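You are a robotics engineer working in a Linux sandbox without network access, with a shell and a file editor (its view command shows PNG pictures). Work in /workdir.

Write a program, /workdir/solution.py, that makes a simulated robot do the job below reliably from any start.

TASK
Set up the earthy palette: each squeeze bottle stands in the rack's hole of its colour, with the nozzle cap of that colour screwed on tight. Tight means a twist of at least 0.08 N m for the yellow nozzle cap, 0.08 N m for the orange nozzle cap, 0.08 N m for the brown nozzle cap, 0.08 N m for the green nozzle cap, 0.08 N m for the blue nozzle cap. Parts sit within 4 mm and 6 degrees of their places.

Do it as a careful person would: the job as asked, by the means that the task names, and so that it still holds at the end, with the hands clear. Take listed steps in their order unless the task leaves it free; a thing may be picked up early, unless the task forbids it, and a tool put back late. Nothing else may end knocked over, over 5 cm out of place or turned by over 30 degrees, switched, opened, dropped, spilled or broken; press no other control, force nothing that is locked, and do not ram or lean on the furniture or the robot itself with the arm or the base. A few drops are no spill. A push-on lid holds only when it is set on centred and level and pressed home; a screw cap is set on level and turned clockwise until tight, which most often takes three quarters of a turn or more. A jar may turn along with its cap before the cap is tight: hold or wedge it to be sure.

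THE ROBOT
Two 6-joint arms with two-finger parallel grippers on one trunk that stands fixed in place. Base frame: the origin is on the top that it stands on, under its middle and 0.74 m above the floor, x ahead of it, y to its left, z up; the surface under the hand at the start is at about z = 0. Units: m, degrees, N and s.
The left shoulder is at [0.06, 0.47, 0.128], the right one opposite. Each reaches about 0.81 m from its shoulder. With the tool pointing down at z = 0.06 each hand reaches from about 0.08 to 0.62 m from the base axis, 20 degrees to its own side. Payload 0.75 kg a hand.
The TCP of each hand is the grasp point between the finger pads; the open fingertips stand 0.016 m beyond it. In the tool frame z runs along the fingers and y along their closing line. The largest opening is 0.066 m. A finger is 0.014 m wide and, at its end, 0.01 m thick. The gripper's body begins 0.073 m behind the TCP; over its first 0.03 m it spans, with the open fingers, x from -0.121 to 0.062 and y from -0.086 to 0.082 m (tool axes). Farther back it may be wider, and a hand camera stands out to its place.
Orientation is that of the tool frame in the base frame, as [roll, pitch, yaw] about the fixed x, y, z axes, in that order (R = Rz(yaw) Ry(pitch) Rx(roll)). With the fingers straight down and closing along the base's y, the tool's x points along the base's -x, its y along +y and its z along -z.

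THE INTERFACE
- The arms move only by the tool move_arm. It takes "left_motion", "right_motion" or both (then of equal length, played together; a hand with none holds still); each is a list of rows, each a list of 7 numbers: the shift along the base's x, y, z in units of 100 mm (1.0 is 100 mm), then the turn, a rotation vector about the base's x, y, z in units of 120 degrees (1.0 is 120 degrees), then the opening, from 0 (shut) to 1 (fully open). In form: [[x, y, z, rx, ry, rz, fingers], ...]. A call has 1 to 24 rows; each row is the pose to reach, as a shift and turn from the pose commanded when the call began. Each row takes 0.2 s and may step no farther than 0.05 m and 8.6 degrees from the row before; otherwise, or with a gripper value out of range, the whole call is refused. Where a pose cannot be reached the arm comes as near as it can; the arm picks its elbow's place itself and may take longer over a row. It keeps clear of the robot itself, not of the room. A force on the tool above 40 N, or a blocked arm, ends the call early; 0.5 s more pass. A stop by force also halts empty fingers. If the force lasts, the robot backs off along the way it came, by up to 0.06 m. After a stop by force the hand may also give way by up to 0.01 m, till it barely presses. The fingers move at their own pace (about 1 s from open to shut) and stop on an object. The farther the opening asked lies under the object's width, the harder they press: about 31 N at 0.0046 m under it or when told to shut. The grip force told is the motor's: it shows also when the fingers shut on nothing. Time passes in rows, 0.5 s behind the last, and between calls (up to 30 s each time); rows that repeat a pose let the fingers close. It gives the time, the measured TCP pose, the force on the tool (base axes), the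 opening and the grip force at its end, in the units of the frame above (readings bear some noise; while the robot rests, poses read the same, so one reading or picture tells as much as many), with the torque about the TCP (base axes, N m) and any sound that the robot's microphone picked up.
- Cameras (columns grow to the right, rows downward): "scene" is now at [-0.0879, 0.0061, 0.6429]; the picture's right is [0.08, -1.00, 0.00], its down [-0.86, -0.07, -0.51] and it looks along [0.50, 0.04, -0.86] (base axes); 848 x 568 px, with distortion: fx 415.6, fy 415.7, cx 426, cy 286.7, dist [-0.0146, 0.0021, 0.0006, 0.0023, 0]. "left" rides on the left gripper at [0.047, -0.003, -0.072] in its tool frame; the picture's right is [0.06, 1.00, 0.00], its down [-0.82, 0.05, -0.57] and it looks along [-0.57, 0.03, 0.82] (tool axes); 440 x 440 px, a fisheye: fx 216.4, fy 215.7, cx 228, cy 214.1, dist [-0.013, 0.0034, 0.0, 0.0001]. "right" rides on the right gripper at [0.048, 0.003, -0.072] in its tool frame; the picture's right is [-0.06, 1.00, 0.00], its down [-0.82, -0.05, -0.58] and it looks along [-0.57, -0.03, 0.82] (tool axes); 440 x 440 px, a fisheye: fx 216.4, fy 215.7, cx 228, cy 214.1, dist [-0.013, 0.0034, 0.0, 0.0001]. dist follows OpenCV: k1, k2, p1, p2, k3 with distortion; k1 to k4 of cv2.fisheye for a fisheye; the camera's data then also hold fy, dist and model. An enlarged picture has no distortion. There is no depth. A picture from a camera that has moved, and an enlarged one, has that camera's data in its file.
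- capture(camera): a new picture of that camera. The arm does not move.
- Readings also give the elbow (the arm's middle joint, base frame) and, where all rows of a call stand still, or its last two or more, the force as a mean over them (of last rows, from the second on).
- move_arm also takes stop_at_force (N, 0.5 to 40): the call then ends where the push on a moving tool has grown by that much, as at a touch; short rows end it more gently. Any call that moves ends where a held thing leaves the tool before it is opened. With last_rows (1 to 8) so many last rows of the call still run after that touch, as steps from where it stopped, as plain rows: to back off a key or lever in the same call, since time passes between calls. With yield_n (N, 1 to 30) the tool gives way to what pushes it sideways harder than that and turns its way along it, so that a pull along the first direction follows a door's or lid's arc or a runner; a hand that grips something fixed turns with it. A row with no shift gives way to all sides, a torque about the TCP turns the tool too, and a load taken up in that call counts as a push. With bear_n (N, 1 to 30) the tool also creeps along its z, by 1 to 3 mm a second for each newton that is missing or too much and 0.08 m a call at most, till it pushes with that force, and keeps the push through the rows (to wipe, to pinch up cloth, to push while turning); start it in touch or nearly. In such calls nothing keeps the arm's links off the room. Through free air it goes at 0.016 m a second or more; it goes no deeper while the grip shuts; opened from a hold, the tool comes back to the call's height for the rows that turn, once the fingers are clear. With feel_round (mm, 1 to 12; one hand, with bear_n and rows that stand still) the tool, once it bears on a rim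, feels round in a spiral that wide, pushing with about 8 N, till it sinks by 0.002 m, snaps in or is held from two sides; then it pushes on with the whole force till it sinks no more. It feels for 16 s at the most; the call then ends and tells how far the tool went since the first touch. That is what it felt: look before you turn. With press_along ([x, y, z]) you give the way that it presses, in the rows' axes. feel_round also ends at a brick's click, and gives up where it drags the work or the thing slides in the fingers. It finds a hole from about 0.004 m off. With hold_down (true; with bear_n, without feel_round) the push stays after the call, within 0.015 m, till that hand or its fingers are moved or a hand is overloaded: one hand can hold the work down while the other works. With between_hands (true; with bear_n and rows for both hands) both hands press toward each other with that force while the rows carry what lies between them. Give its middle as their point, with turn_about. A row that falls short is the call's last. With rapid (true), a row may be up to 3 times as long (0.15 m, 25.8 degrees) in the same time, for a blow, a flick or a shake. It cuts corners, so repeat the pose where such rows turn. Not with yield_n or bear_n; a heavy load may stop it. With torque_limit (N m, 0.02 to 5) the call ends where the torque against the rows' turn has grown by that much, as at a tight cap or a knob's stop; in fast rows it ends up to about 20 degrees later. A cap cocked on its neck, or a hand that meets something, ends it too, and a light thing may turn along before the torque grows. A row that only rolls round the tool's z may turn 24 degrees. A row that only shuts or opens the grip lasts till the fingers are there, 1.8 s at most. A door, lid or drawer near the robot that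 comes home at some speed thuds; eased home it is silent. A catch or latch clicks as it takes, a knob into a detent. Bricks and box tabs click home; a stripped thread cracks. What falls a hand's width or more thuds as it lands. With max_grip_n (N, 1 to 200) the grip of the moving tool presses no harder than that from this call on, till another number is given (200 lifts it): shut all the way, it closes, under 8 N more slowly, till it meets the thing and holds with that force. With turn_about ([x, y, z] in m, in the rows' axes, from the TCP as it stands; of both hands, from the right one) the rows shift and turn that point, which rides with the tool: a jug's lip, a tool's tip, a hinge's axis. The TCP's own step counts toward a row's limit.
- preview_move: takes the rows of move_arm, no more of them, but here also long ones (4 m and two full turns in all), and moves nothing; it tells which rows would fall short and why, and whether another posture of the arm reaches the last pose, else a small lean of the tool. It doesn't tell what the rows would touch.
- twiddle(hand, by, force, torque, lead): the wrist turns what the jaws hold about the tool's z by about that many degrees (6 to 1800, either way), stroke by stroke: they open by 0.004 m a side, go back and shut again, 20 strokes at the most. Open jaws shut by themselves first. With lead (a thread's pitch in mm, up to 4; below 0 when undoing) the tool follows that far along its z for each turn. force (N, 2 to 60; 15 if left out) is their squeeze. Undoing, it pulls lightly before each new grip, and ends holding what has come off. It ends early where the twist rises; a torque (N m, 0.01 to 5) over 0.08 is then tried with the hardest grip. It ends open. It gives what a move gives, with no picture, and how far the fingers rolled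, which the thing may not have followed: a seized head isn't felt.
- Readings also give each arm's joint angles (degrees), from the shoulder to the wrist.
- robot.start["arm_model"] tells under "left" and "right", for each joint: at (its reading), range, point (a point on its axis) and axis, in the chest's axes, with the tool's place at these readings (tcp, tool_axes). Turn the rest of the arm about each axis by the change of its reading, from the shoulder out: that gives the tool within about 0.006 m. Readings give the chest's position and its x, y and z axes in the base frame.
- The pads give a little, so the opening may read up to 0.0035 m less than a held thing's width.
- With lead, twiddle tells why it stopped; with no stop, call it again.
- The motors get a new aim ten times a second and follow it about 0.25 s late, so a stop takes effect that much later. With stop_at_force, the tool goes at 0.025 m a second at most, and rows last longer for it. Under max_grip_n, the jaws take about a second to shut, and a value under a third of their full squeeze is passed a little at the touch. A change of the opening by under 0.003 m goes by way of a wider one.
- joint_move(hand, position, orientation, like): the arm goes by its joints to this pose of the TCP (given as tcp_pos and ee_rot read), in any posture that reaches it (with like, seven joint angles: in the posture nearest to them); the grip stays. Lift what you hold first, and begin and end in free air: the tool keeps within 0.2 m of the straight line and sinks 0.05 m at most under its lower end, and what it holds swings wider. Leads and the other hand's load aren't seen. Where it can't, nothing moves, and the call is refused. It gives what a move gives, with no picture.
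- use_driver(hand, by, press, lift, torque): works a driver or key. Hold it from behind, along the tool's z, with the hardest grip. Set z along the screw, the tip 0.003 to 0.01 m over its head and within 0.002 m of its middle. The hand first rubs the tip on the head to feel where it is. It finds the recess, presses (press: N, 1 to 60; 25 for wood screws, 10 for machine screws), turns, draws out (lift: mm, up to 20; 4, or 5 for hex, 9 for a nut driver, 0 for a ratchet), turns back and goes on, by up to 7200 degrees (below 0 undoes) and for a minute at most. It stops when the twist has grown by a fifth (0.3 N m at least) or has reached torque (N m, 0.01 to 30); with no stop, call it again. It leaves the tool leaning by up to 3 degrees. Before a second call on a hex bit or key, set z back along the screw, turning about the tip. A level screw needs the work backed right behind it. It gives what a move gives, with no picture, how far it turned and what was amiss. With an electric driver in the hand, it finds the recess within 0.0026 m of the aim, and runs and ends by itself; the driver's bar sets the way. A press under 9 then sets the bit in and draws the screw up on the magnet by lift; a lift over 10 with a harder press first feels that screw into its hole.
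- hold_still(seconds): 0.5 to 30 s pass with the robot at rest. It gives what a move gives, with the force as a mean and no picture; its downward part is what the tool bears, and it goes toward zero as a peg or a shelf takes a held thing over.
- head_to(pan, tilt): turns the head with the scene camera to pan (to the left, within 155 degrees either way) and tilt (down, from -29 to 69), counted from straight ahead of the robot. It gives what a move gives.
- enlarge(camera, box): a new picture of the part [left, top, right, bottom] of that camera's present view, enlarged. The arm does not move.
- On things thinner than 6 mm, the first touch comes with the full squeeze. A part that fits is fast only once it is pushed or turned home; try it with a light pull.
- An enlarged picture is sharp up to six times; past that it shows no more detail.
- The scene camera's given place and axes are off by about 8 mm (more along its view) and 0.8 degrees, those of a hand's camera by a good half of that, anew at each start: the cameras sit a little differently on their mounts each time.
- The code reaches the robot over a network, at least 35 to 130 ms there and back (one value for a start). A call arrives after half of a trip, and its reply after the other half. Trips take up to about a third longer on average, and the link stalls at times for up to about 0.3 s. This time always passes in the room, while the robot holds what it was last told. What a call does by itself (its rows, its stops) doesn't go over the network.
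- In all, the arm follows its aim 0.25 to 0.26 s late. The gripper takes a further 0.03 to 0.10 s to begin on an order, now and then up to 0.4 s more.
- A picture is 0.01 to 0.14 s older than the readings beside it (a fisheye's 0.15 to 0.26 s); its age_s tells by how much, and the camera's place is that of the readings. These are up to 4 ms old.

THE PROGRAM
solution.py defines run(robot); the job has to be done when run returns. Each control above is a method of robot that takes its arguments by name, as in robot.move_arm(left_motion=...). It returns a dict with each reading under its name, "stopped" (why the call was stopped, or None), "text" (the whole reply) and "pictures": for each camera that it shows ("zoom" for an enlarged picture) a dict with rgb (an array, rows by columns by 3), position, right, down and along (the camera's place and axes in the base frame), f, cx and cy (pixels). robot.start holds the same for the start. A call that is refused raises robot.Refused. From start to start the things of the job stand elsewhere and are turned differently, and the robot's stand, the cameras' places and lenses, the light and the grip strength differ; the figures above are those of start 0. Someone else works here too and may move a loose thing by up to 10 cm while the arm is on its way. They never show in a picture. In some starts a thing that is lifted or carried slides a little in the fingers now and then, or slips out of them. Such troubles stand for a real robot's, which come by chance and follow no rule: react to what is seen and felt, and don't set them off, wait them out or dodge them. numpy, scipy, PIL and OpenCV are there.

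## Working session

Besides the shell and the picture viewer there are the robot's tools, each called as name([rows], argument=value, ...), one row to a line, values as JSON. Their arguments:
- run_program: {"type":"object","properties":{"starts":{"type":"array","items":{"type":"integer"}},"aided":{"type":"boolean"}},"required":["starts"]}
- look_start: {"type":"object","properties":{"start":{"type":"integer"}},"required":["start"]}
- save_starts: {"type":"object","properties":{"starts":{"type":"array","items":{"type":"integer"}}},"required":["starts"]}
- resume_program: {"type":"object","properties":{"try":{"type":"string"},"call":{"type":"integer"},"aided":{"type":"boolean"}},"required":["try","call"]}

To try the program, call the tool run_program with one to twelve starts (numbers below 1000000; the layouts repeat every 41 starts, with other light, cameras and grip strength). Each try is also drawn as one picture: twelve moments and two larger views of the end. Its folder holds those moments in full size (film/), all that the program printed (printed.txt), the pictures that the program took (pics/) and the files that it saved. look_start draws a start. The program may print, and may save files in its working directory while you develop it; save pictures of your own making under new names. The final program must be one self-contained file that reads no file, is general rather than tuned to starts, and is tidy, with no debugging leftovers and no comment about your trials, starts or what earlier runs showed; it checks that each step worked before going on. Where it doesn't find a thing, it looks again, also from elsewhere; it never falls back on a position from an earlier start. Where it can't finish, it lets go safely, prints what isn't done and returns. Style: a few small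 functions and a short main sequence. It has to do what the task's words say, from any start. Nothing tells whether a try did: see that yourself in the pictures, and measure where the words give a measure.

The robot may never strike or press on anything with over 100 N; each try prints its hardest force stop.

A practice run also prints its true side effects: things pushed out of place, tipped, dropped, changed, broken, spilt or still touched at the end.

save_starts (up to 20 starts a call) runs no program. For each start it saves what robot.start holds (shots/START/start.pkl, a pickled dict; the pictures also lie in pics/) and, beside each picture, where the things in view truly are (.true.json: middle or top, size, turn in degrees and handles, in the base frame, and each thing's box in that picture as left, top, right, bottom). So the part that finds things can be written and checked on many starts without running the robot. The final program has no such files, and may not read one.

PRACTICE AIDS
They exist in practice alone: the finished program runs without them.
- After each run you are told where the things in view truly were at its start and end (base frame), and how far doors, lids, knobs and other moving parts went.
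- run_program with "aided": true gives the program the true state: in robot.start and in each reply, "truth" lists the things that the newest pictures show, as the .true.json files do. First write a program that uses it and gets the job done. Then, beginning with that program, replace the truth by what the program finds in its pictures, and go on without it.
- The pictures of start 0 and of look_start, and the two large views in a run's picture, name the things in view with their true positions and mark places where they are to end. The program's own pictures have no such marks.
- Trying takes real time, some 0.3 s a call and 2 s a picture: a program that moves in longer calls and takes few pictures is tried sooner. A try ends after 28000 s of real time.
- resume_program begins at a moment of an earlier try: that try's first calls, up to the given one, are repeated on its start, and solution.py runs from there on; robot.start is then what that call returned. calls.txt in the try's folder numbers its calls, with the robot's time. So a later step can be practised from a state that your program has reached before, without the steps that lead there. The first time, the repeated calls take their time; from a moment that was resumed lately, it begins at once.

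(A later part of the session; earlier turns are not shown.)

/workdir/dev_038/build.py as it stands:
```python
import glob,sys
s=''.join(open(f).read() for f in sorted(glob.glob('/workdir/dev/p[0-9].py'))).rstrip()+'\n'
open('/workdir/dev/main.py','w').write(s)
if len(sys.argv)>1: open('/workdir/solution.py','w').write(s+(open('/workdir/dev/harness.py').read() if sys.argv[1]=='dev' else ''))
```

```bash
cd /workdir; ls dev; wc -l dev/p*.py
```

```text
__pycache__
an1.py
an2.py
an3.py
an4.py
an5.py
an6.py
bench.py
build.py
cal13.pkl
cal15.pkl
cols.pkl
dbg.py
e1.py
e2.py
e3.py
e4.py
e5.py
ed.py
exp1.py
fake.py
fitdims.py
furn.pkl
harness.py
kin.py
lying.txt
main.py
mo.py
mo2.py
mo3.py
mont.py
moves_all.pkl
p1.py
p2.py
p3.py
p4.py
p5.py
p6.py
p7.py
p8.py
p9.py
prof.py
reach.py
selfc.pkl
sn.py
sv.py
sv2.py
sv3.py
sv4.py
sv5.py
t1.py
t10.py
t11.py
t12.py
t13.py
t14.py
t15.py
t16.py
t17.py
t18.py
t19.py
t2.py
t20.py
t21.py
t22.py
t23.py
t24.py
t25.py
t26.py
t27.py
t28.py
t29.py
t3.py
t30.py
t31.py
t32.py
t33.py
t34.py
t35.py
t36.py
t37.py
t38.py
t39.py
t4.py
t5.py
t6.out
t6.py
t7.py
t8.py
t9.py
util.py
vis.py
x13.pkl
x15.pkl
yaws.pkl
  201 dev/p1.py
  176 dev/p2.py
   91 dev/p3.py
  187 dev/p4.py
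  196 dev/p5.py
  114 dev/p6.py
  188 dev/p7.py
  222 dev/p8.py
   83 dev/p9.py
   22 dev/prof.py
 1480 total
```

```bash
cd /workdir/dev; python build.py; cat p1.py p2.py p3.py
```

```text
"""Set up the earthy palette: every bottle into its hole, then every cap screwed on tight.

Lengths are in metres, angles in degrees. A pose is a 4x4 matrix in the base frame; most
functions take stacks of them. A bottle's or cap's pose has its origin at the foot, z along the axis.
"""
import time
from collections import namedtuple
from contextlib import suppress
from functools import cached_property
from itertools import cycle

import cv2
import numpy as np
from numpy.linalg import inv, norm
from scipy.optimize import least_squares, linear_sum_assignment
from scipy.spatial.distance import cdist
from scipy.spatial.transform import Rotation

X, Y, Z = range(3)
UP = np.array([0.0, 0.0, 1.0])

COLOURS = ("yellow", "orange", "brown", "green", "blue")

# profile: corners as (height, radius); bore: the rim of the opening; painted: how many corners bear the colour;
# pinch: the height at which it is held; overlap: how far it slips into or over its place; rests: the leans at which it stays put.
Shape = namedtuple("Shape", "name profile bore painted radius length pinch overlap rests")
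BOTTLE = Shape("bottle", ((0, 0.017), (0.0025, 0.0199), (0.0733, 0.0199), (0.0869, 0.0102), (0.1021, 0.0102)),
               (0.1021, 0.0085), 4, 0.02, 0.102, 0.056, 0.026, (0, 90))
CAP = Shape("cap", ((0, 0.0142), (0.016, 0.0142), (0.017, 0.0126), (0.017, 0.007), (0.0455, 0.0018)),
            (0, 0.011), 5, 0.014, 0.046, 0.012, 0.008, (0, 90, 113))
Thing = namedtuple("Thing", "colour shape")

TABLE = np.array([1.25, 0.7])  # it has walls behind it and on its right
BOARD = np.array([0.74, 0.31, 0.014])
RACK = np.array([0.33, 0.082, 0.034])
LEAFLET, LEAFLET_LEAN = np.array([0.42, 0.3]), 28
HOLES_X, HOLE_Y, HOLE_RADIUS = 0.064 * np.arange(-2, 3), 0.007, 0.0207
LABEL, LABEL_Y = np.array([0.046, 0.018]), -0.029


class Setback(Exception):
    """A step did not work out; the scene has to be looked at anew."""


# ---------------------------------------------------------------- geometry

def shift(x=0.0, y=0.0, z=0.0):
    offset = np.stack(np.broadcast_arrays(x, y, z), -1)
    pose = np.zeros(offset.shape[:-1] + (4, 4)) + np.eye(4)
    pose[..., :3, 3] = offset
    return pose


def turn(axis, angle):
    i, j, angle = (axis + 1) % 3, (axis + 2) % 3, np.radians(angle)
    pose = np.zeros(angle.shape + (4, 4)) + np.eye(4)
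    pose[..., i, i] = pose[..., j, j] = np.cos(angle)
    pose[..., j, i], pose[..., i, j] = np.sin(angle), -np.sin(angle)
    return pose


def nudge(step):
    """The pose made of a shift and a rotation vector."""
    pose = shift(*step[:3])
    pose[:3, :3] = Rotation.from_rotvec(step[3:], degrees=True).as_matrix()
    return pose


def step_between(start, end):
    """Shift and rotation vector, in base axes, that lead from one pose to another."""
    rotation = Rotation.from_matrix(end[..., :3, :3] @ start[..., :3, :3].swapaxes(-1, -2))
    return np.concatenate([place(end) - place(start), rotation.as_rotvec(degrees=True)], -1)


def place(pose):
    return pose[..., :3, 3]


def carry(pose, points):
    return points @ pose[..., :3, :3].swapaxes(-1, -2) + pose[..., None, :3, 3]


def unit(vectors):
    return vectors / (norm(vectors, axis=-1, keepdims=True) + 1e-12)


def heading(vector):
    return np.degrees(np.arctan2(vector[..., 1], vector[..., 0]))


def tilt_of(pose):
    return np.degrees(np.arccos(np.clip(pose[..., 2, 2], -1, 1)))


def lean_of(pose, yaw):
    """How far a pose's z axis leans towards a heading."""
    axis = (turn(Z, -yaw) @ pose)[..., :3, 2]
    return np.degrees(np.arctan2(axis[..., 0], axis[..., 2]))


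def grid(*ranges):
    """Every combination of the values, as one flat array for each range."""
    return [values.ravel() for values in np.meshgrid(*ranges, indexing="ij")]


# ---------------------------------------------------------------- kinematics

SIDES = {"left": 1, "right": -1}
UPPER_ARM, FOREARM, HAND, PINCH, REACH = np.array([0.06, 0.0, 0.3]), 0.3, 0.1997, 0.008, 0.596
# Joints: waist, shoulder, elbow, forearm roll, wrist pitch, wrist twist.
LIMITS = np.array([[-130, -70, 31, -140, 15, -168], [130, 65, 170, 140, 120, 168]])
FRICTION = np.array([0.13, 1.0, 0.42, 0.16, 0.22, 0.17])  # how far each joint trails its command


def shoulder_of(side):
    return np.array([0.06, 0.47 * SIDES[side], 0.128])


def links(side, joints):
    """Poses of the upper arm, the forearm and the tool."""
    waist, shoulder, elbow, roll, pitch, twist = np.moveaxis(joints, -1, 0)
    upper = shift(*shoulder_of(side)) @ turn(Z, waist) @ turn(Y, shoulder)
    fore = upper @ shift(*UPPER_ARM) @ turn(Y, elbow - 90)
    wrist = fore @ shift(FOREARM) @ turn(X, roll) @ turn(Y, pitch) @ turn(X, twist)
    return upper, fore, wrist @ turn(Y, 90) @ shift(z=HAND)


def tool_at(side, joints):
    return links(side, joints)[2]


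def joints_for(side, tool):
    """Joint angles for a tool pose; NaN where it is out of reach."""
    wrist = place(tool @ shift(z=-HAND)) - shoulder_of(side)
    reach, upper, kink = norm(wrist, axis=-1), norm(UPPER_ARM), np.arctan2(UPPER_ARM[0], UPPER_ARM[2])
    with np.errstate(invalid="ignore"):
        opening = np.arccos((upper ** 2 + reach ** 2 - FOREARM ** 2) / (2 * upper * reach))
        shoulder = np.degrees(np.arccos(wrist[..., 2] / reach) - opening - kink)
        elbow = np.degrees(np.arccos((reach ** 2 - upper ** 2 - FOREARM ** 2) / (2 * upper * FOREARM)) + kink)
        rest = turn(Y, 90 - shoulder - elbow) @ turn(Z, -heading(wrist)) @ tool @ turn(Y, -90)
        hand = np.degrees([np.arctan2(rest[..., 1, 0], -rest[..., 2, 0]), np.arccos(rest[..., 0, 0]),
                           np.arctan2(rest[..., 0, 1], rest[..., 0, 2])])
    return np.stack([heading(wrist), shoulder, elbow, *hand], -1)


def allowed(joints):
    return ((joints >= LIMITS[0]) & (joints <= LIMITS[1])).all(-1)


def within_reach(side, tool):
    """The pose leaned about the TCP, if need be, until the arm reaches it."""
    out, back = place(tool) - shoulder_of(side), -tool[..., :3, 2]
    far, axis = norm(out, axis=-1), unit(np.cross(out, back))
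    least, given = np.arccos(np.clip([(REACH ** 2 - far ** 2 - HAND ** 2) / (2 * far * HAND), (unit(out) * back).sum(-1)], -1, 1))
    lean = Rotation.from_rotvec((axis * np.maximum(least - given, 0)[..., None]).reshape(-1, 3)).as_matrix()
    leaned = tool.copy()
    leaned[..., :3, :3] = lean.reshape(far.shape + (3, 3)) @ tool[..., :3, :3]
    return leaned


def hand_pose(point, yaw, tilt=0.0):
    """The tool pinching at a point with its closing line level, leaning about that line."""
    return shift(*np.moveaxis(point, -1, 0)) @ turn(Z, yaw) @ turn(Y, np.add(tilt, 180)) @ shift(z=-PINCH)


def above(tool, height):
    """The tool drawn back upwards, square to its closing line."""
    way = unit(UP - tool[..., 2:3, 1] * tool[..., :3, 1]) * np.expand_dims(height, -1)
    return shift(*np.moveaxis(way, -1, 0)) @ tool


def hand_balls(width):
    """The hand as balls (x, y, z, radius) in the tool frame."""
    balls = [(-0.088, 0, -0.113, 0.038), (-0.05, 0, -0.125, 0.025), (0.05, 0, -0.081, 0.018),
             (0, 0, -0.145, 0.04), (0, 0, -0.2, 0.045)]
    balls += [(x, y, -0.092, 0.026) for x in (-0.018, 0.012) for y in np.linspace(-0.064, 0.064, 5)]
    for z, half, radius in ((14, 7, 2), (9, 9, 3), (2, 12, 4.5), (-8, 15, 7), (-22, 20, 10), (-40, 26, 13), (-58, 30, 14)):
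        balls += [(x * (half - radius) / 1000, y * (width / 2 + radius / 1000), z / 1000, radius / 1000)
                  for x in (-1, 1) for y in (-1, 1)]
    return np.array(balls)


def thing_balls(shape):
    heights = np.arange(0.7 * shape.radius, shape.length, 0.009)
    return np.c_[np.outer(heights, UP), np.interp(heights, *np.transpose(shape.profile))]


def moved_balls(pose, balls):
    centres = carry(pose, balls[:, :3])
    return np.concatenate([centres, np.broadcast_to(balls[:, 3:], centres.shape[:-1] + (1,))], -1)


FINGERS = slice(15, None)
UPPER_BALLS = np.array([(0, 0, z, 0.04) for z in (0.18, 0.24, 0.3)] + [(*UPPER_ARM, 0.06)])
FORE_BALLS = np.array([(x, 0, 0, 0.05) for x in np.arange(0.05, FOREARM, 0.05)])


def arm_balls(side, joints, hand):
    return np.concatenate([moved_balls(*pair) for pair in zip(links(side, joints), (UPPER_BALLS, FORE_BALLS, hand))], -2)


# ---------------------------------------------------------------- pictures and edges

# Log ratios (red to green, green to blue), against grey: the five COLOURS, then grey things and wood.
TINTS = (((0.19, 0.7), (0.22, 1.0), (0.27, 1.4)), ((0.52, 0.5), (0.62, 0.75), (0.72, 1.15)),
         ((0.22, 0.08), (0.33, 0.22), (0.38, 0.42)), ((-0.2, 0.4), (-0.42, 0.62)), ((-0.12, -0.3), (-0.33, -0.52)),
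         ((0, 0), (0.05, 0.1)), ((0.13, 0.28), (0.17, 0.4)))
GREY, WOOD = 5, 6


def tint_gaps(rgb, grey):
    """How far colours lie from each entry of TINTS."""
    tones = np.log(rgb * grey.mean() / grey + 6)
    warm, sallow = tones[..., 0] - tones[..., 1], tones[..., 1] - tones[..., 2]
    return np.array([np.min([4 * (warm - u) ** 2 + (sallow - v) ** 2 for u, v in tints], 0) for tints in TINTS])


class View:
    """A picture together with the pose and lens of its camera."""

    def __init__(self, picture, grey=(1, 1, 1)):
        self.rgb, self.grey = np.asarray(picture["rgb"], np.float32), np.float32(grey)
        self.tones, self.light = np.log(self.rgb + 10), (self.rgb / 255) ** 2.2  # blur is even only in the light itself
        self.pose = shift(*picture["position"])
        self.pose[:3, :3] = Rotation.from_matrix(np.array([picture[k] for k in ("right", "down", "along")]).T).as_matrix()
        self.focal = np.array([picture["f"], picture.get("fy", picture["f"])])
        self.centre = np.array([picture["cx"], picture["cy"]])
        self.size = np.array(self.rgb.shape[1::-1])
        self.fisheye, self.lens = picture.get("model") == "fisheye", picture.get("dist", np.zeros(4))
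        self.given, self.reading = self.pose, None
        self.in_front = self.blockers = np.zeros((0, 4))  # balls that hide what is behind them

    def project(self, points, pose=None):
        local = carry(inv(self.pose if pose is None else pose), points)
        flat = local[..., :2] / np.maximum(local[..., 2:], 1e-3)
        square = (flat ** 2).sum(-1, keepdims=True)
        if self.fisheye:
            angle = np.arctan(np.sqrt(square))
            flat = unit(flat) * angle * np.polyval([*self.lens[::-1], 1], angle ** 2)
        else:
            skew = np.array([self.lens[3], self.lens[2]])
            flat = flat * (np.polyval([self.lens[1], self.lens[0], 1], square) + 2 * (flat @ skew)[..., None]) + square * skew
        return flat * self.focal + self.centre

    @cached_property
    def paints(self):
        """For each pixel, the index in TINTS of the nearest colour."""
        return tint_gaps(cv2.GaussianBlur(self.rgb, None, 0.6), self.grey).argmin(0).astype(np.uint8)

    def shows(self, index):
        return (self.paints == index).astype(np.float32)

    def erase(self, points):
        """Take no notice of the colours within the hull of some points."""
        points = points[unit(points - place(self.pose)) @ self.pose[:3, 2] > 0.3]
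        if len(points):
            cv2.fillConvexPoly(self.paints, cv2.convexHull(np.int32(self.project(points).round())), len(TINTS))

    def block(self, balls):
        """Reckon with these balls besides those that are always in front."""
        self.blockers = np.vstack([self.in_front, balls])

    def sees(self, points):
        """Whether points lie in the picture and behind none of the blocking balls."""
        pixels, rays, balls = self.project(points), points - place(self.pose), self.blockers[:, :3] - place(self.pose)
        along = np.clip(unit(rays) @ balls.T, 0, norm(rays, axis=1)[:, None])
        hidden = norm(along[..., None] * unit(rays)[:, None] - balls, axis=-1) < self.blockers[:, 3] + 0.003
        lit = not self.fisheye or norm(pixels - self.centre, axis=1) < 0.48 * self.size[0]
        return ((pixels > 4) & (pixels < self.size - 5)).all(1) & ~hidden.any(1) & lit


def sample(image, pixels):
    """Image values at a 2-D array of pixel positions."""
    return cv2.remap(image, pixels.astype(np.float32), None, cv2.INTER_LINEAR, borderMode=cv2.BORDER_REPLICATE)


def find_edges(view, image, outline, reach):
    """The strongest edge across each outline point: its pixel, its normal and whether there is one."""
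    pixels = view.project(outline[:, :3])
    along = unit(view.project(outline[:, :3] + 1e-4 * outline[:, 3:]) - pixels)
    across, steps = along[:, ::-1] * [1, -1], np.arange(-reach - 1.5, reach + 1.6, 0.5)
    lines = pixels[:, None] + steps[:, None] * across[:, None]
    profile = sum(sample(image, lines + side * along[:, None]) for side in (-1, 0, 1)) / 3
    slope, steps = norm((profile[:, 4:] - profile[:, :-4]) / (profile.mean(1, keepdims=True) + 0.008), axis=-1), steps[2:-2]
    best = np.clip((slope * np.exp(-0.5 * (steps / reach) ** 2)).argmax(1), 1, len(steps) - 2)
    before, peak, after = (slope[np.arange(len(best)), best + k] for k in (-1, 0, 1))
    offset = steps[best] + 0.5 * np.clip((before - after) / (2 * (before - 2 * peak + after) - 1e-6), -1, 1)
    return pixels + offset[:, None] * across, across, (peak > 0.17) & (peak >= before) & (peak >= after)


Fit = namedtuple("Fit", "pose share weight")


def moved_outline(pose, outline):
    return np.c_[carry(pose, outline[:, :3]), outline[:, 3:] @ pose[:3, :3].T]


def fit_outline(view, outline, pose, spread, reaches, axes=None, image=None):
    """Move a pose until its outline lies on the picture's edges, searching ever fewer pixels to each side.

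    The outline holds points and tangents in the thing's own frame, or is a function of the eye's place that gives them.
    spread is how far the pose may be off, along and about the axes. The fit's share is the part of the outline
    that is matched; its weight is the inverse of the doubt that is left.
    """
    axes = pose if axes is None else axes
    start, step = inv(axes) @ pose, np.zeros(6)
    for reach in reaches:
        shown = outline(place(inv(pose) @ view.pose)) if callable(outline) else outline
        shown = shown[view.sees(carry(pose, shown[:, :3]))]
        if len(shown) < 20:
            return Fit(pose, 0.0, np.zeros((6, 6)))
        pixels, normals, found = find_edges(view, view.light if image is None else image, moved_outline(pose, shown), reach)

        def misses(trial):
            return ((view.project(carry(axes @ nudge(trial * spread) @ start, shown[:, :3])) - pixels) * normals).sum(1)[found]

        scale = max(reach / 4, 0.5)
        result = least_squares(lambda trial: np.r_[np.arcsinh(3 * misses(trial) / scale) / 3, trial], step, max_nfev=15)
        step, pose = result.x, axes @ nudge(result.x * spread) @ start
    return Fit(pose, (np.abs(misses(step)) < reach / 2).sum() / len(shown), np.linalg.qr(result.jac)[1] / spread)


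def rectangle(width, depth, x=0.0, y=0.0, pitch=0.008):
    """Points and tangents round a rectangle."""
    rows = [(x + t, y + side * depth / 2, 0, 1, 0, 0) for side in (-1, 1) for t in np.arange(pitch / 2, width, pitch) - width / 2]
    rows += [(x + side * width / 2, y + t, 0, 0, 1, 0) for side in (-1, 1) for t in np.arange(pitch / 2, depth, pitch) - depth / 2]
    return np.array(rows)


def circle(radius, x=0.0, y=0.0, z=0.0, count=24):
    angle = np.arange(count) * 2 * np.pi / count
    cos, sin = np.cos(angle), np.sin(angle)
    return np.c_[x + radius * cos, y + radius * sin, z + 0 * cos, -sin, cos, 0 * cos]


RACK_OUTLINE = np.vstack([rectangle(*RACK[:2])] + [circle(HOLE_RADIUS, x, HOLE_Y) for x in HOLES_X]
                         + [rectangle(*LABEL, x, LABEL_Y, 0.006) for x in HOLES_X])
TABLE_OUTLINE = np.array([row for row in rectangle(*TABLE, y=-TABLE[1] / 2) if row[1] > -0.6])
BOARD_OUTLINE = rectangle(*BOARD[:2], pitch=0.01)
LEAFLET_OUTLINE = rectangle(*LEAFLET, y=LEAFLET[1] / 2)


def flatten(view, image, plane, half, cell):
    """The image as it lies on a plane, in a square about the plane's origin."""
    ticks = cell * np.arange(-round(half / cell), round(half / cell) + 1)
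    x, y = np.meshgrid(ticks, ticks)
    return sample(image, view.project(carry(plane, np.stack([x, y, 0 * x], -1))))


def edge_field(image):
    """The direction of the edges at each pixel, as cosine and sine of twice its angle; zero where there are none."""
    down, right = np.gradient(cv2.GaussianBlur(image, None, 0.7), axis=(0, 1))
    doubled = ((right + 1j * down) ** 2).sum(-1) / ((right ** 2 + down ** 2).sum(-1) + 0.004)
    return cv2.GaussianBlur(np.dstack([doubled.real, doubled.imag]).astype(np.float32), None, 0.8)


def search_plane(view, outline, plane, reach, yaws, cell=0.003):
    """The pose within a plane at which a flat outline lies best along the picture's edges."""
    half = round(norm(outline[:, :2], axis=1).max() / cell) + 1
    field = edge_field(flatten(view, view.tones, plane, reach + half * cell, cell))
    results = []
    for yaw in yaws:
        spots = np.round(carry(turn(Z, yaw), outline[:, :3]) / cell).astype(int) + half
        angles = 2 * np.radians(heading(outline[:, 3:]) + yaw + 90)
        template = np.zeros((2 * half + 1, 2 * half + 1, 2), np.float32)
        template[spots[:, 1], spots[:, 0]] = np.c_[np.cos(angles), np.sin(angles)]
        scores = cv2.matchTemplate(field, template, cv2.TM_CCORR)
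        _, score, _, spot = cv2.minMaxLoc(scores)
        results.append((score, yaw, *((np.array(spot) - len(scores) // 2) * cell)))
    _, yaw, x, y = max(results)
    return plane @ shift(x, y) @ turn(Z, yaw)


FREE = np.array([0.02, 0.02, 0.02, 4, 4, 4])
FLAT = np.array([0.02, 0.02, 1e-5, 1e-3, 1e-3, 4])


# ---------------------------------------------------------------- bottles and caps in pictures

def round_outline(shape, eye):
    """The rims and flanks of a bottle or cap that show as edges from a point of view."""
    heights, radii = np.transpose([(0, 0), *shape.profile, (shape.profile[-1][0], 0)])
    rise, flare = np.diff(heights), np.diff(radii)
    rows = [circle(shape.bore[1], z=shape.bore[0], count=40)] if abs(eye[2] - shape.bore[0]) > 0.4 * norm(eye[:2]) else []
    for corner in range(1, len(radii) - 1):
        rim = circle(radii[corner], z=heights[corner], count=int(4000 * radii[corner]))
        below, above = (rise[face] * (unit(rim[:, :2]) @ eye[:2] - radii[face]) > flare[face] * (eye[2] - heights[face])
                        for face in (corner - 1, corner))
        rows.append(rim[(below != above) | (below & (corner == shape.painted < len(shape.profile)))])
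    for face in np.flatnonzero(rise):
        cos = (radii[face] + flare[face] / rise[face] * (eye[2] - heights[face])) / norm(eye[:2])
        for angle in np.radians(heading(eye)) + np.arccos(cos) * np.array([-1, 1]) if abs(cos) < 1 else ():
            start = np.array([radii[face] * np.cos(angle), radii[face] * np.sin(angle), heights[face]])
            line = np.array([flare[face] * np.cos(angle), flare[face] * np.sin(angle), rise[face]])
            parts = np.linspace(0, 1, int(norm(np.cross(line, unit(eye - start))) / 0.0015) + 2)[1:-1, None]
            rows.append(np.c_[start + parts * line, unit(line) + 0 * parts])
    rows = np.vstack(rows)
    rays = rows[:, None, :3] + np.arange(0.002, 0.1, 0.002)[:, None] * unit(eye - rows[:, None, :3])
    inside = norm(rays[..., :2], axis=-1) < np.interp(rays[..., 2], heights[1:-1], radii[1:-1], 0, 0) - 0.0002
    return rows[~inside.any(1)]


def resting(shape, point, yaw, lean):
    """The pose of a thing that leans towards a heading and touches the level of a point with its middle above it."""
    heights, radii = np.transpose(shape.profile)
    angle = np.radians(lean)[..., None]
    height = (radii * np.abs(np.sin(angle)) - (heights - shape.length / 2) * np.cos(angle)).max(-1)
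    return shift(*np.moveaxis(point, -1, 0)) @ shift(z=height) @ turn(Z, yaw) @ turn(Y, lean) @ shift(z=-shape.length / 2)


def middle_of(shape, pose):
    return place(pose @ shift(z=shape.length / 2))


def silhouette(shape, rings, tilt, size):
    """What to expect at each pixel: the colour, no background (less so on faces seen at a glance, which mirror), edges."""
    mask, (rise, flare) = np.zeros((size, size, 3), np.float32), np.diff(shape.profile, axis=0).T
    facing = np.maximum(np.cos(np.arctan2(rise, -flare) - np.radians(tilt)), 0.4)
    for face in range(len(rise))[::1 if tilt < 90 else -1]:
        weights = (1, 1, -0.7 * facing[face] ** 2) if face + 1 < shape.painted else (0, 1, 0)
        cv2.fillConvexPoly(mask, cv2.convexHull(np.vstack(rings[face:face + 2])), weights, shift=4)
    if tilt < 35:
        cv2.fillConvexPoly(mask, rings[-1], (1, 1, 0), shift=4)
    return np.dstack([mask[..., 0], mask[..., 2], edge_field(mask[..., :2])])


def match_colour(view, thing, poses, reach, cell=0.001):
    """Slide the silhouette of each pose across the line of sight to where it suits the picture best.

    Gives, best first, (merit, share of the silhouette that has the colour, pose moved there).
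    """
    shape, middle = thing.shape, middle_of(thing.shape, poses[0])
    ray = place(view.pose) - middle
    plane = shift(*middle) @ turn(Z, heading(ray)) @ turn(Y, np.degrees(np.arccos(unit(ray)[2])))
    rims = np.array([circle(radius, z=height)[:, :3] for height, radius in (*shape.profile, shape.bore)])
    rims = carry((inv(plane) @ poses)[:, None], rims)
    rims = rims[..., :2] / np.maximum(1 - rims[..., 2:] / norm(ray), 0.3) / cell
    half, results = int(np.abs(rims).max()) + 3, []
    colour, background, tones = (flatten(view, image, plane, reach + half * cell, cell) for image in
                                 (view.shows(COLOURS.index(thing.colour)), view.shows(GREY) + view.shows(WOOD), view.tones))
    flat = np.dstack([colour, background, edge_field(tones)])
    for pose, rings in zip(poses, np.int32((rims + half) * 16)):
        template = silhouette(shape, rings, tilt_of(inv(plane) @ pose), 2 * half + 1)
        _, merit, _, (x, y) = cv2.minMaxLoc(cv2.matchTemplate(flat, template, cv2.TM_CCORR))
        share = (flat[y:y + len(template), x:x + len(template)] * template)[..., :2].sum() / template[..., 0].sum()
        results.append((merit, share, shift(*plane[:3, :2] @ (np.array([x, y]) + half - len(flat) // 2) * cell) @ pose))
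    return sorted(results, key=lambda result: -result[0])


def fit_thing(view, thing, pose, spread, axes=np.eye(4)):
    """Refine the pose of a bottle or cap on its edges; spread is given along and about the axes, at its middle."""
    middle = middle_of(thing.shape, pose)
    millimetre = norm(view.project(middle + np.eye(3) / 1000) - view.project(middle[None])) / np.sqrt(2)
    paint = cv2.GaussianBlur(view.shows(COLOURS.index(thing.colour)), None, 0.8)
    axes = shift(*(middle - place(axes))) @ axes
    for image, reaches in ((np.dstack([view.light, paint + 0.1]), (3, 2)), (view.light, (1.2, 0.8))):
        fit = fit_outline(view, lambda eye: round_outline(thing.shape, eye), pose, np.array(spread),
                          [max(reach * millimetre, 2) for reach in reaches], axes, image)
        pose = fit.pose
    return fit


def slid_to_height(shape, pose, eye, height):
    """The pose moved along the line of sight until its middle is at a height."""
    ray = middle_of(shape, pose) - eye
    return shift(*(ray * ((height - eye[2]) / ray[2] - 1))) @ pose
```

```bash
cd /workdir/dev; cat p4.py p5.py
```

```text
# ---------------------------------------------------------------- cameras and arms

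class Camera:
    """A camera whose true pose differs from the given one by errors that calibration finds."""

    def __init__(self, robot, name):
        self.robot, self.name, self.grey = robot, name, np.ones(3)
        self.errors = np.zeros(len(self.DOUBT))

    def develop(self, picture):
        view = View(picture, self.grey)
        view.pose = self.true_pose(view)
        return view

    def look(self):
        """A picture taken at rest."""
        time.sleep(0.3)
        self.view = self.develop(self.robot.capture(camera=self.name)["pictures"][self.name])
        return self.view


class Head(Camera):
    DOUBT = np.array([0.008, 0.008, 0.012, 0.8, 0.8, 0.8])

    def __init__(self, robot):
        super().__init__(robot, "scene")
        self.pans = cycle((0, 8, -8))

    def aim_anew(self):
        self.robot.head_to(pan=next(self.pans), tilt=60)

    def true_pose(self, view):
        pivot = shift(*place(view.given))
        return pivot @ nudge(self.errors) @ inv(pivot) @ view.given

    def close_up(self, point, radius=0.1):
        """An enlarged picture of what lies round a point of the last one."""
        view = self.view
        half = view.size * np.clip(radius * view.focal[1] / norm(point - place(view.pose)) / view.size[1], 1 / 12, 0.4)
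        centre = np.clip(view.project(point[None])[0], half, view.size - half)
        box = np.r_[centre - half, centre + half].astype(int).tolist()
        return self.develop(self.robot.enlarge(camera=self.name, box=box)["pictures"]["zoom"])


ROW_LIMITS = np.array([0.05, 8.6])
WIDEST = 0.066
STIFFNESS = np.array([4.6, 4.0])  # of shoulder and elbow, N m for each degree


def parked(side):
    return joints_for(side, hand_pose(np.array([0.38, 0.42 * SIDES[side], 0.26]), -9 * SIDES[side]))


def spaced(points, lengths, steps):
    """Points along a polyline at the given distances from its start."""
    distances = np.r_[0, np.cumsum(lengths + 1e-9)]
    return np.stack([np.interp(steps, distances, column) for column in points.T], -1)


def filled(route, pitch):
    """A route of joint angles with steps of no more than a pitch."""
    lengths = np.abs(np.diff(route, axis=0)).max(1)
    return spaced(route, lengths, np.linspace(0, lengths.sum(), int(lengths.sum() / pitch) + 8))


class Arm(Camera):
    """One arm with its camera: what is commanded, where it truly is, and what it holds."""

    DOUBT = np.repeat([2, 2, 0.004, 0.5], 3)  # the joints' zeros, then the camera's mount

    def __init__(self, robot, side):
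        super().__init__(robot, side)
        self.side, self.opening, self.held, self.hold = side, WIDEST, None, None
        self.note(robot.start)
        self.lens = inv(self.tool) @ View(robot.start["pictures"][side]).pose
        self.anchor()

    def note(self, reply):
        tool = shift(*reply[self.side + "_tcp_pos"])
        tool[:3, :3] = Rotation.from_euler("xyz", reply[self.side + "_ee_rot"], degrees=True).as_matrix()
        self.reading, self.width = joints_for(self.side, tool), reply[self.side + "_grip_width"]
        self.twist, self.push = np.dot(reply[self.side + "_ft_torque"], -tool[:3, 2]), reply[self.side + "_contact_force"][2]

    @property
    def joints(self):
        return self.reading + self.errors[:6]

    @property
    def tool(self):
        return tool_at(self.side, self.joints)

    def develop(self, picture):
        view = View(picture, self.grey)
        view.reading = self.reading
        view.in_front = view.blockers = moved_balls(self.tool, hand_balls(self.width)[FINGERS])
        view.pose = self.true_pose(view)
        return view

    def true_pose(self, view):
        tool, read = tool_at(self.side, view.reading + self.errors[:6]), tool_at(self.side, view.reading)
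        return tool @ nudge(self.errors[6:]) @ inv(read) @ view.given

    def anchor(self):
        """Command the parking pose absolutely, so that later relative commands are known exactly."""
        self.command = parked(self.side) - self.errors[:6]
        tool = tool_at(self.side, self.command)
        angles = Rotation.from_matrix(tool[:3, :3]).as_euler("xyz", degrees=True)
        self.note(self.robot.joint_move(hand=self.side, position=place(tool).tolist(), orientation=angles.tolist()))
        self.sag = self.command - self.reading

    def motion(self, commands):
        """Joint commands as the robot takes them, one to a row."""
        steps = step_between(tool_at(self.side, self.command), tool_at(self.side, commands))
        rows = np.c_[steps * np.repeat([10, 1 / 120], 3), np.full(len(commands), self.opening / WIDEST)]
        return {self.side + "_motion": rows.tolist()}

    def send(self, commands):
        for part in np.array_split(commands, -(-len(commands) // 24)):
            reply = self.robot.move_arm(**self.motion(part))
            self.note(reply)
            self.command = part[-1]
            if reply["stopped"] or "out of reach" in reply["text"]:
                self.command = self.reading + (0 if reply["stopped"] else self.sag)
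                raise Setback(f"the {self.side} arm was stopped: {reply['stopped'] or 'out of reach'}")

    def admits(self, joints):
        """Whether the robot, which keeps clear of itself, lets the arm go straight to a posture."""
        command = joints - self.errors[:6] + self.sag + FRICTION * np.sign(joints - self.joints)
        return "short" not in self.robot.preview_move(**self.motion(command[None]))["text"]

    def follow(self, waypoints, speed, learning):
        """Move through true joint angles at a share of the top speed, leading each joint by its sag and friction.

        What is missed at the end is put down to sag by the share `learning`, which must be 0 in contact.
        """
        route = filled(np.vstack([self.joints, waypoints]), 0.5) - self.errors[:6]
        lag, commands = np.clip(self.command - self.reading - self.sag, -FRICTION, FRICTION), [self.command]
        for previous, joints in zip(route, route[1:]):
            lag = np.clip(lag + (joints - previous) / 0.15 * FRICTION, -FRICTION, FRICTION)
            commands.append(joints + self.sag + lag)
        self.glide(np.array(commands), speed)
        self.sag += learning * np.clip(route[-1] - self.reading, -1.5, 1.5)

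    def glide(self, commands, speed):
        """Play a path of joint commands at an even pace, easing into its end."""
        tools = tool_at(self.side, commands)
        lengths = (norm(step_between(tools[:-1], tools[1:]).reshape(-1, 2, 3), axis=-1) / ROW_LIMITS).max(1)
        paces = np.cumsum([1] * int(lengths.sum() / speed + 0.7) + [0.4])
        self.send(spaced(commands, lengths, lengths.sum() * paces / paces[-1]))

    def line(self, tool, speed=0.35, learning=0.5):
        """Move the tool straight to a pose, as far as the arm's reach lets it."""
        start = self.tool
        step = step_between(start, tool)
        tools = [shift(*place(start)) @ nudge(step * part) @ shift(*-place(start)) @ start for part in np.linspace(0.2, 1, 5)]
        route = joints_for(self.side, within_reach(self.side, np.array(tools)))
        if not np.all(np.abs(np.diff(np.vstack([self.joints, route]), axis=0)) < 40):
            raise Setback(f"the {self.side} arm cannot move straight to its goal")
        self.follow(route, speed, learning)

    def settle(self, tool, tolerance):
        """Move the tool to a pose in free air and correct it until it is within a tolerance or bears on something."""
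        for _ in range(4):
            self.line(tool)
            miss = norm(place(tool) - place(self.tool))
            if miss < tolerance or self.push > 20:
                break
        if miss > tolerance + 0.003:
            raise Setback(f"something is in the way of the {self.side} hand")

    def spin(self, angle):
        """Turn the wrist's twist joint alone."""
        self.send(self.command + np.outer(np.linspace(0, angle, int(abs(angle) / 22) + 2)[1:], np.eye(6)[5]))

    def press(self, force):
        """Bear straight down on what the tool rests on, loading shoulder and elbow so that it does not push sideways."""
        _, fore, tool = links(self.side, self.joints)
        levers = norm((place(tool) - [shoulder_of(self.side), place(fore)])[:, :2], axis=1)
        command = self.reading + self.sag
        command[1:3] += force * levers / STIFFNESS + [FRICTION[1] * (force > 0), 0]
        self.glide(np.array([self.command, command]), 0.3)

    def grip(self, opening):
        self.opening = opening
        self.send(self.command[None])


# ---------------------------------------------------------------- the workplace

THINGS = [Thing(colour, shape) for shape in (BOTTLE, CAP) for colour in COLOURS]
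THREAD, FULL_THREAD = 0.006, 720  # how far a cap screws down, and over what angle
MAST_BALLS = np.array([(0, 0, 0, 0.055)] + [(-0.2 * z, 0, z, 0.04) for z in np.arange(0.04, 0.6, 0.04)])
BASE_BALLS = np.array([(0, 0, 0, 0.045)] + [(*point[:3], radius) for ring, z, radius in ((0.066, -0.07, 0.042), (0.085, -0.128, 0.018))
                                           for point in circle(ring, z=z, count=12)])  # from the shoulder


def slab(top, size):
    """A box, as the pose of its middle and its half size, from the pose of its top face."""
    return top @ shift(z=-size[2] / 2), np.divide(size, 2)


def corners(box):
    return carry(box[0], np.transpose(grid(*np.outer(box[1], (-1, 1)))))


def box_gap(box, points):
    """Distance of points from a box; negative inside."""
    beyond = np.abs(carry(inv(box[0]), points)) - box[1]
    return norm(np.maximum(beyond, 0), axis=-1) + np.minimum(beyond.max(-1), 0)


class Cell:
    """The robot and what it knows of its workplace."""

    def __init__(self, robot):
        self.head, self.arms = Head(robot), [Arm(robot, side) for side in SIDES]
        self.rack = self.holes = self.board = self.leaflet = None
        self.table = None  # its least and greatest x and y
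        self.loose, self.placed, self.tight = {}, set(), set()
        self.sweeps, self.mishaps = 0, np.zeros((0, 6))  # postures in which something went wrong

    def goal(self, thing):
        height = 0 if thing.shape is BOTTLE else BOTTLE.length - CAP.overlap - THREAD * (thing in self.tight)
        return self.rack @ shift(self.holes[thing.colour], HOLE_Y, height - BOTTLE.overlap)

    def things(self):
        return self.loose | {thing: self.goal(thing) for thing in self.placed}

    def held(self):
        return [arm.held for arm in self.arms if arm.held]

    def missing(self):
        return [thing for thing in THINGS if thing not in (*self.loose, *self.placed, *self.held())]

    def undone(self):
        return [thing for thing in THINGS if thing not in (self.tight if thing.shape is CAP else self.placed)]

    def forget(self, thing):
        self.loose.pop(thing, None)
        self.placed.discard(thing)
        self.tight.discard(thing)

    def board_gap(self, points):
        """Distance from the board's edge as seen from above; negative over the board."""
        return box_gap((self.board, BOARD / 2 + UP), points)

    def over_rack(self, point):
        return box_gap((self.rack, RACK / 2 + UP), point[None])[0] < 0

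    def floor_at(self, points):
        return BOARD[2] * (self.board_gap(points) < 0)

    def robot_balls(self, without=None):
        balls = [MAST_BALLS] + [moved_balls(shift(*shoulder_of(side)), BASE_BALLS) for side in SIDES]
        return np.vstack(balls + [arm_balls(arm.side, arm.joints, hand_balls(arm.width)) for arm in self.arms if arm is not without])

    def thing_balls(self, without=None, ahead=False):
        """All things but one; ahead adds the bottles where they are going to stand."""
        things = [*self.things().items(), *((thing, self.goal(thing)) for thing in THINGS if ahead and thing.shape is BOTTLE)]
        return np.vstack([moved_balls(pose, thing_balls(thing.shape)) for thing, pose in things if thing != without] + [np.zeros((0, 4))])

    def boxes(self):
        """Rack, leaflet and walls; as long as no thing has been found, also all the space where one may be."""
        (_, right), (back, _) = self.table
        boxes = [slab(self.rack, RACK), slab(self.leaflet @ shift(y=LEAFLET[1] / 2, z=0.005), (*(LEAFLET + 0.02), 0.06)),
                 slab(shift(back + 0.5, 0, 2), (1, 4, 4)), slab(shift(0, right - 0.5, 2), (4, 1, 4))]
        return boxes if self.things() else boxes + [slab(shift(0.4, 0, 0.13), (0.8, 1.2, 0.13))]


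def find_rack(view, guess, reach, yaws, spread):
    """The best fit of the rack near a guess; its row of holes also matches when shifted by one."""
    start = search_plane(view, RACK_OUTLINE, guess, reach, yaws)
    fits = [fit_outline(view, RACK_OUTLINE, start @ shift(x), spread, (6, 4, 2, 1.5)) for x in HOLES_X[np.abs(HOLES_X) < reach]]
    return max(fits, key=lambda fit: fit.share)


def tone_of(view, plane, size):
    """The colour in which a picture shows most of a rectangle."""
    x, y = grid(*np.linspace(-0.47, 0.47, 40) * np.array(size)[:2, None])
    points = carry(plane, np.c_[x, y, 0 * x])
    return np.median(sample(view.rgb, view.project(points[view.sees(points)])[None])[0], 0)


def read_labels(cell, view):
    """The place of each colour's hole along the rack."""
    tones = np.array([tone_of(view, cell.rack @ shift(x, LABEL_Y), LABEL - 0.006) for x in HOLES_X])
    return dict(zip(COLOURS, HOLES_X[linear_sum_assignment(tint_gaps(tones, cell.head.grey)[:len(COLOURS)])[1]]))


def find_furniture(cell):
    """Find the grey board, the leaflet behind it and the edges of the table."""
    view = cell.head.look()
    board = search_plane(view, BOARD_OUTLINE, shift(0.3, 0, BOARD[2]) @ turn(Z, -90), 0.15, range(-8, 9))
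    cell.board = fit_outline(view, BOARD_OUTLINE, board, FLAT, (3, 2)).pose
    cell.head.grey = view.grey = tone_of(view, cell.board, BOARD)
    plane = cell.board @ shift(y=BOARD[1] / 2 + 0.025, z=-BOARD[2]) @ turn(X, 90 - LEAFLET_LEAN)
    leaflet = search_plane(view, LEAFLET_OUTLINE, plane, 0.17, range(-2, 3))
    ray = place(leaflet) - place(view.pose)
    cell.leaflet = shift(*(-ray * leaflet[2, 3] / ray[2])) @ leaflet
    back, middle, _ = place(search_plane(view, TABLE_OUTLINE, shift(0.68) @ turn(Z, -90), 0.11, range(-1, 2), 0.005))
    cell.table = np.array([[back - TABLE[1], middle - TABLE[0] / 2], [back - 0.025, middle + TABLE[0] / 2]])


# ---------------------------------------------------------------- calibration

def adjust(cell, sightings):
    """Fit the errors of cameras and joints, and the rack's place, to all sightings of it; gives their misfits."""
    cameras, rack = [cell.head, *cell.arms], cell.rack
    doubts = [camera.DOUBT for camera in cameras] + [FLAT]

    def misses(values):
        *errors, step = np.split(values * np.concatenate(doubts), np.cumsum([len(doubt) for doubt in doubts[:-1]]))
        for camera, error in zip(cameras, errors):
            camera.errors = error
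        cell.rack = rack @ nudge(step)
        gaps = np.array([inv(fit.pose) @ view.pose @ inv(camera.true_pose(view)) @ cell.rack for camera, view, fit in sightings])
        gaps = np.array([fit.weight for _, _, fit in sightings]) @ step_between(np.eye(4), gaps)[..., None]
        return np.r_[gaps.ravel() / 3, values]

    start = np.concatenate([camera.errors / camera.DOUBT for camera in cameras] + [np.zeros(6)])
    return norm(misses(least_squares(misses, start, max_nfev=8).x)[:-len(start)].reshape(-1, 6), axis=1)


def viewpoints(cell, arm, count):
    """Postures from which the hand's camera looks down on the rack: the best first, then as unlike as can be."""
    x, y, z, yaw, tilt = grid(*np.linspace(-0.2, 0.2, 5) * [[1], [1]], (0.13, 0.18), np.arange(0, 360, 30), (-30, 0, 30))
    tools = hand_pose(place(cell.rack) + np.c_[x, y, z], yaw, tilt)
    seen, joints = carry(inv(tools @ arm.lens), corners(slab(cell.rack, RACK))), joints_for(arm.side, tools)
    merit = unit(seen)[..., 2].mean(1) + unit(place(tools @ arm.lens) - place(cell.rack))[:, 2] / 2
    usable = allowed(joints)
    usable[usable] = clearance(cell, arm, joints[usable], hand_balls(WIDEST)) > 0.015
    joints = joints[usable][np.argsort(-merit[usable])[:50]]
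    spots, chosen = joints * [1, 1, 1, 0.7, 0.7, 0.3], [0]
    while len(chosen) < count:
        chosen.append(cdist(spots, spots[chosen]).min(1).argmax())
    return joints[chosen]


def sight(cell, sightings, camera, view, guess):
    """Add a picture of the rack to the calibration, if it agrees with those before."""
    fit = fit_outline(view, RACK_OUTLINE, guess, FREE, (10, 6, 4, 2, 1.5))
    if fit.share > 0.45 and adjust(cell, sightings + [(camera, view, fit)]).max() < 6:
        sightings.append((camera, view, fit))
        return True
    if not sightings:
        raise Setback("the rack is not to be seen")
    adjust(cell, sightings)
    return False


def calibrate_hand(cell, sightings, arm):
    """Take the hand's camera round the rack."""
    tones = []
    for joints in viewpoints(cell, arm, 10):
        travel(cell, arm, joints)
        view = arm.look()
        if sight(cell, sightings, arm, view, cell.rack if tones else find_rack(view, cell.rack, 0.035, range(-8, 9, 2), FREE).pose):
            tones.append(tone_of(view, cell.board, BOARD))
        if len(tones) == 6:
            break
    park(cell, arm)
    if len(tones) < 4:
        raise Setback(f"the {arm.side} hand's pictures of the rack do not agree")
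    arm.grey = np.median(tones, 0)


def calibrate(cell):
    """Learn how cameras and joints truly sit, from pictures of the rack."""
    for camera in (cell.head, *cell.arms):
        camera.errors = 0 * camera.DOUBT
    cell.head.aim_anew()
    rack = find_rack(cell.head.look(), shift(0.3, 0, BOARD[2] + RACK[2]), 0.3, np.arange(0, 360, 2.5), FREE).pose
    cell.rack, sightings = shift(*place(rack)[:2], BOARD[2] + RACK[2]) @ turn(Z, heading(rack[:3, 0])), []
    close_up = cell.head.close_up(place(rack), 0.19)
    sight(cell, sightings, cell.head, close_up, rack)
    find_furniture(cell)
    for arm in cell.arms:
        calibrate_hand(cell, sightings, arm)
    find_furniture(cell)
    close_up.pose = cell.head.true_pose(close_up)
    cell.holes = read_labels(cell, close_up)
```

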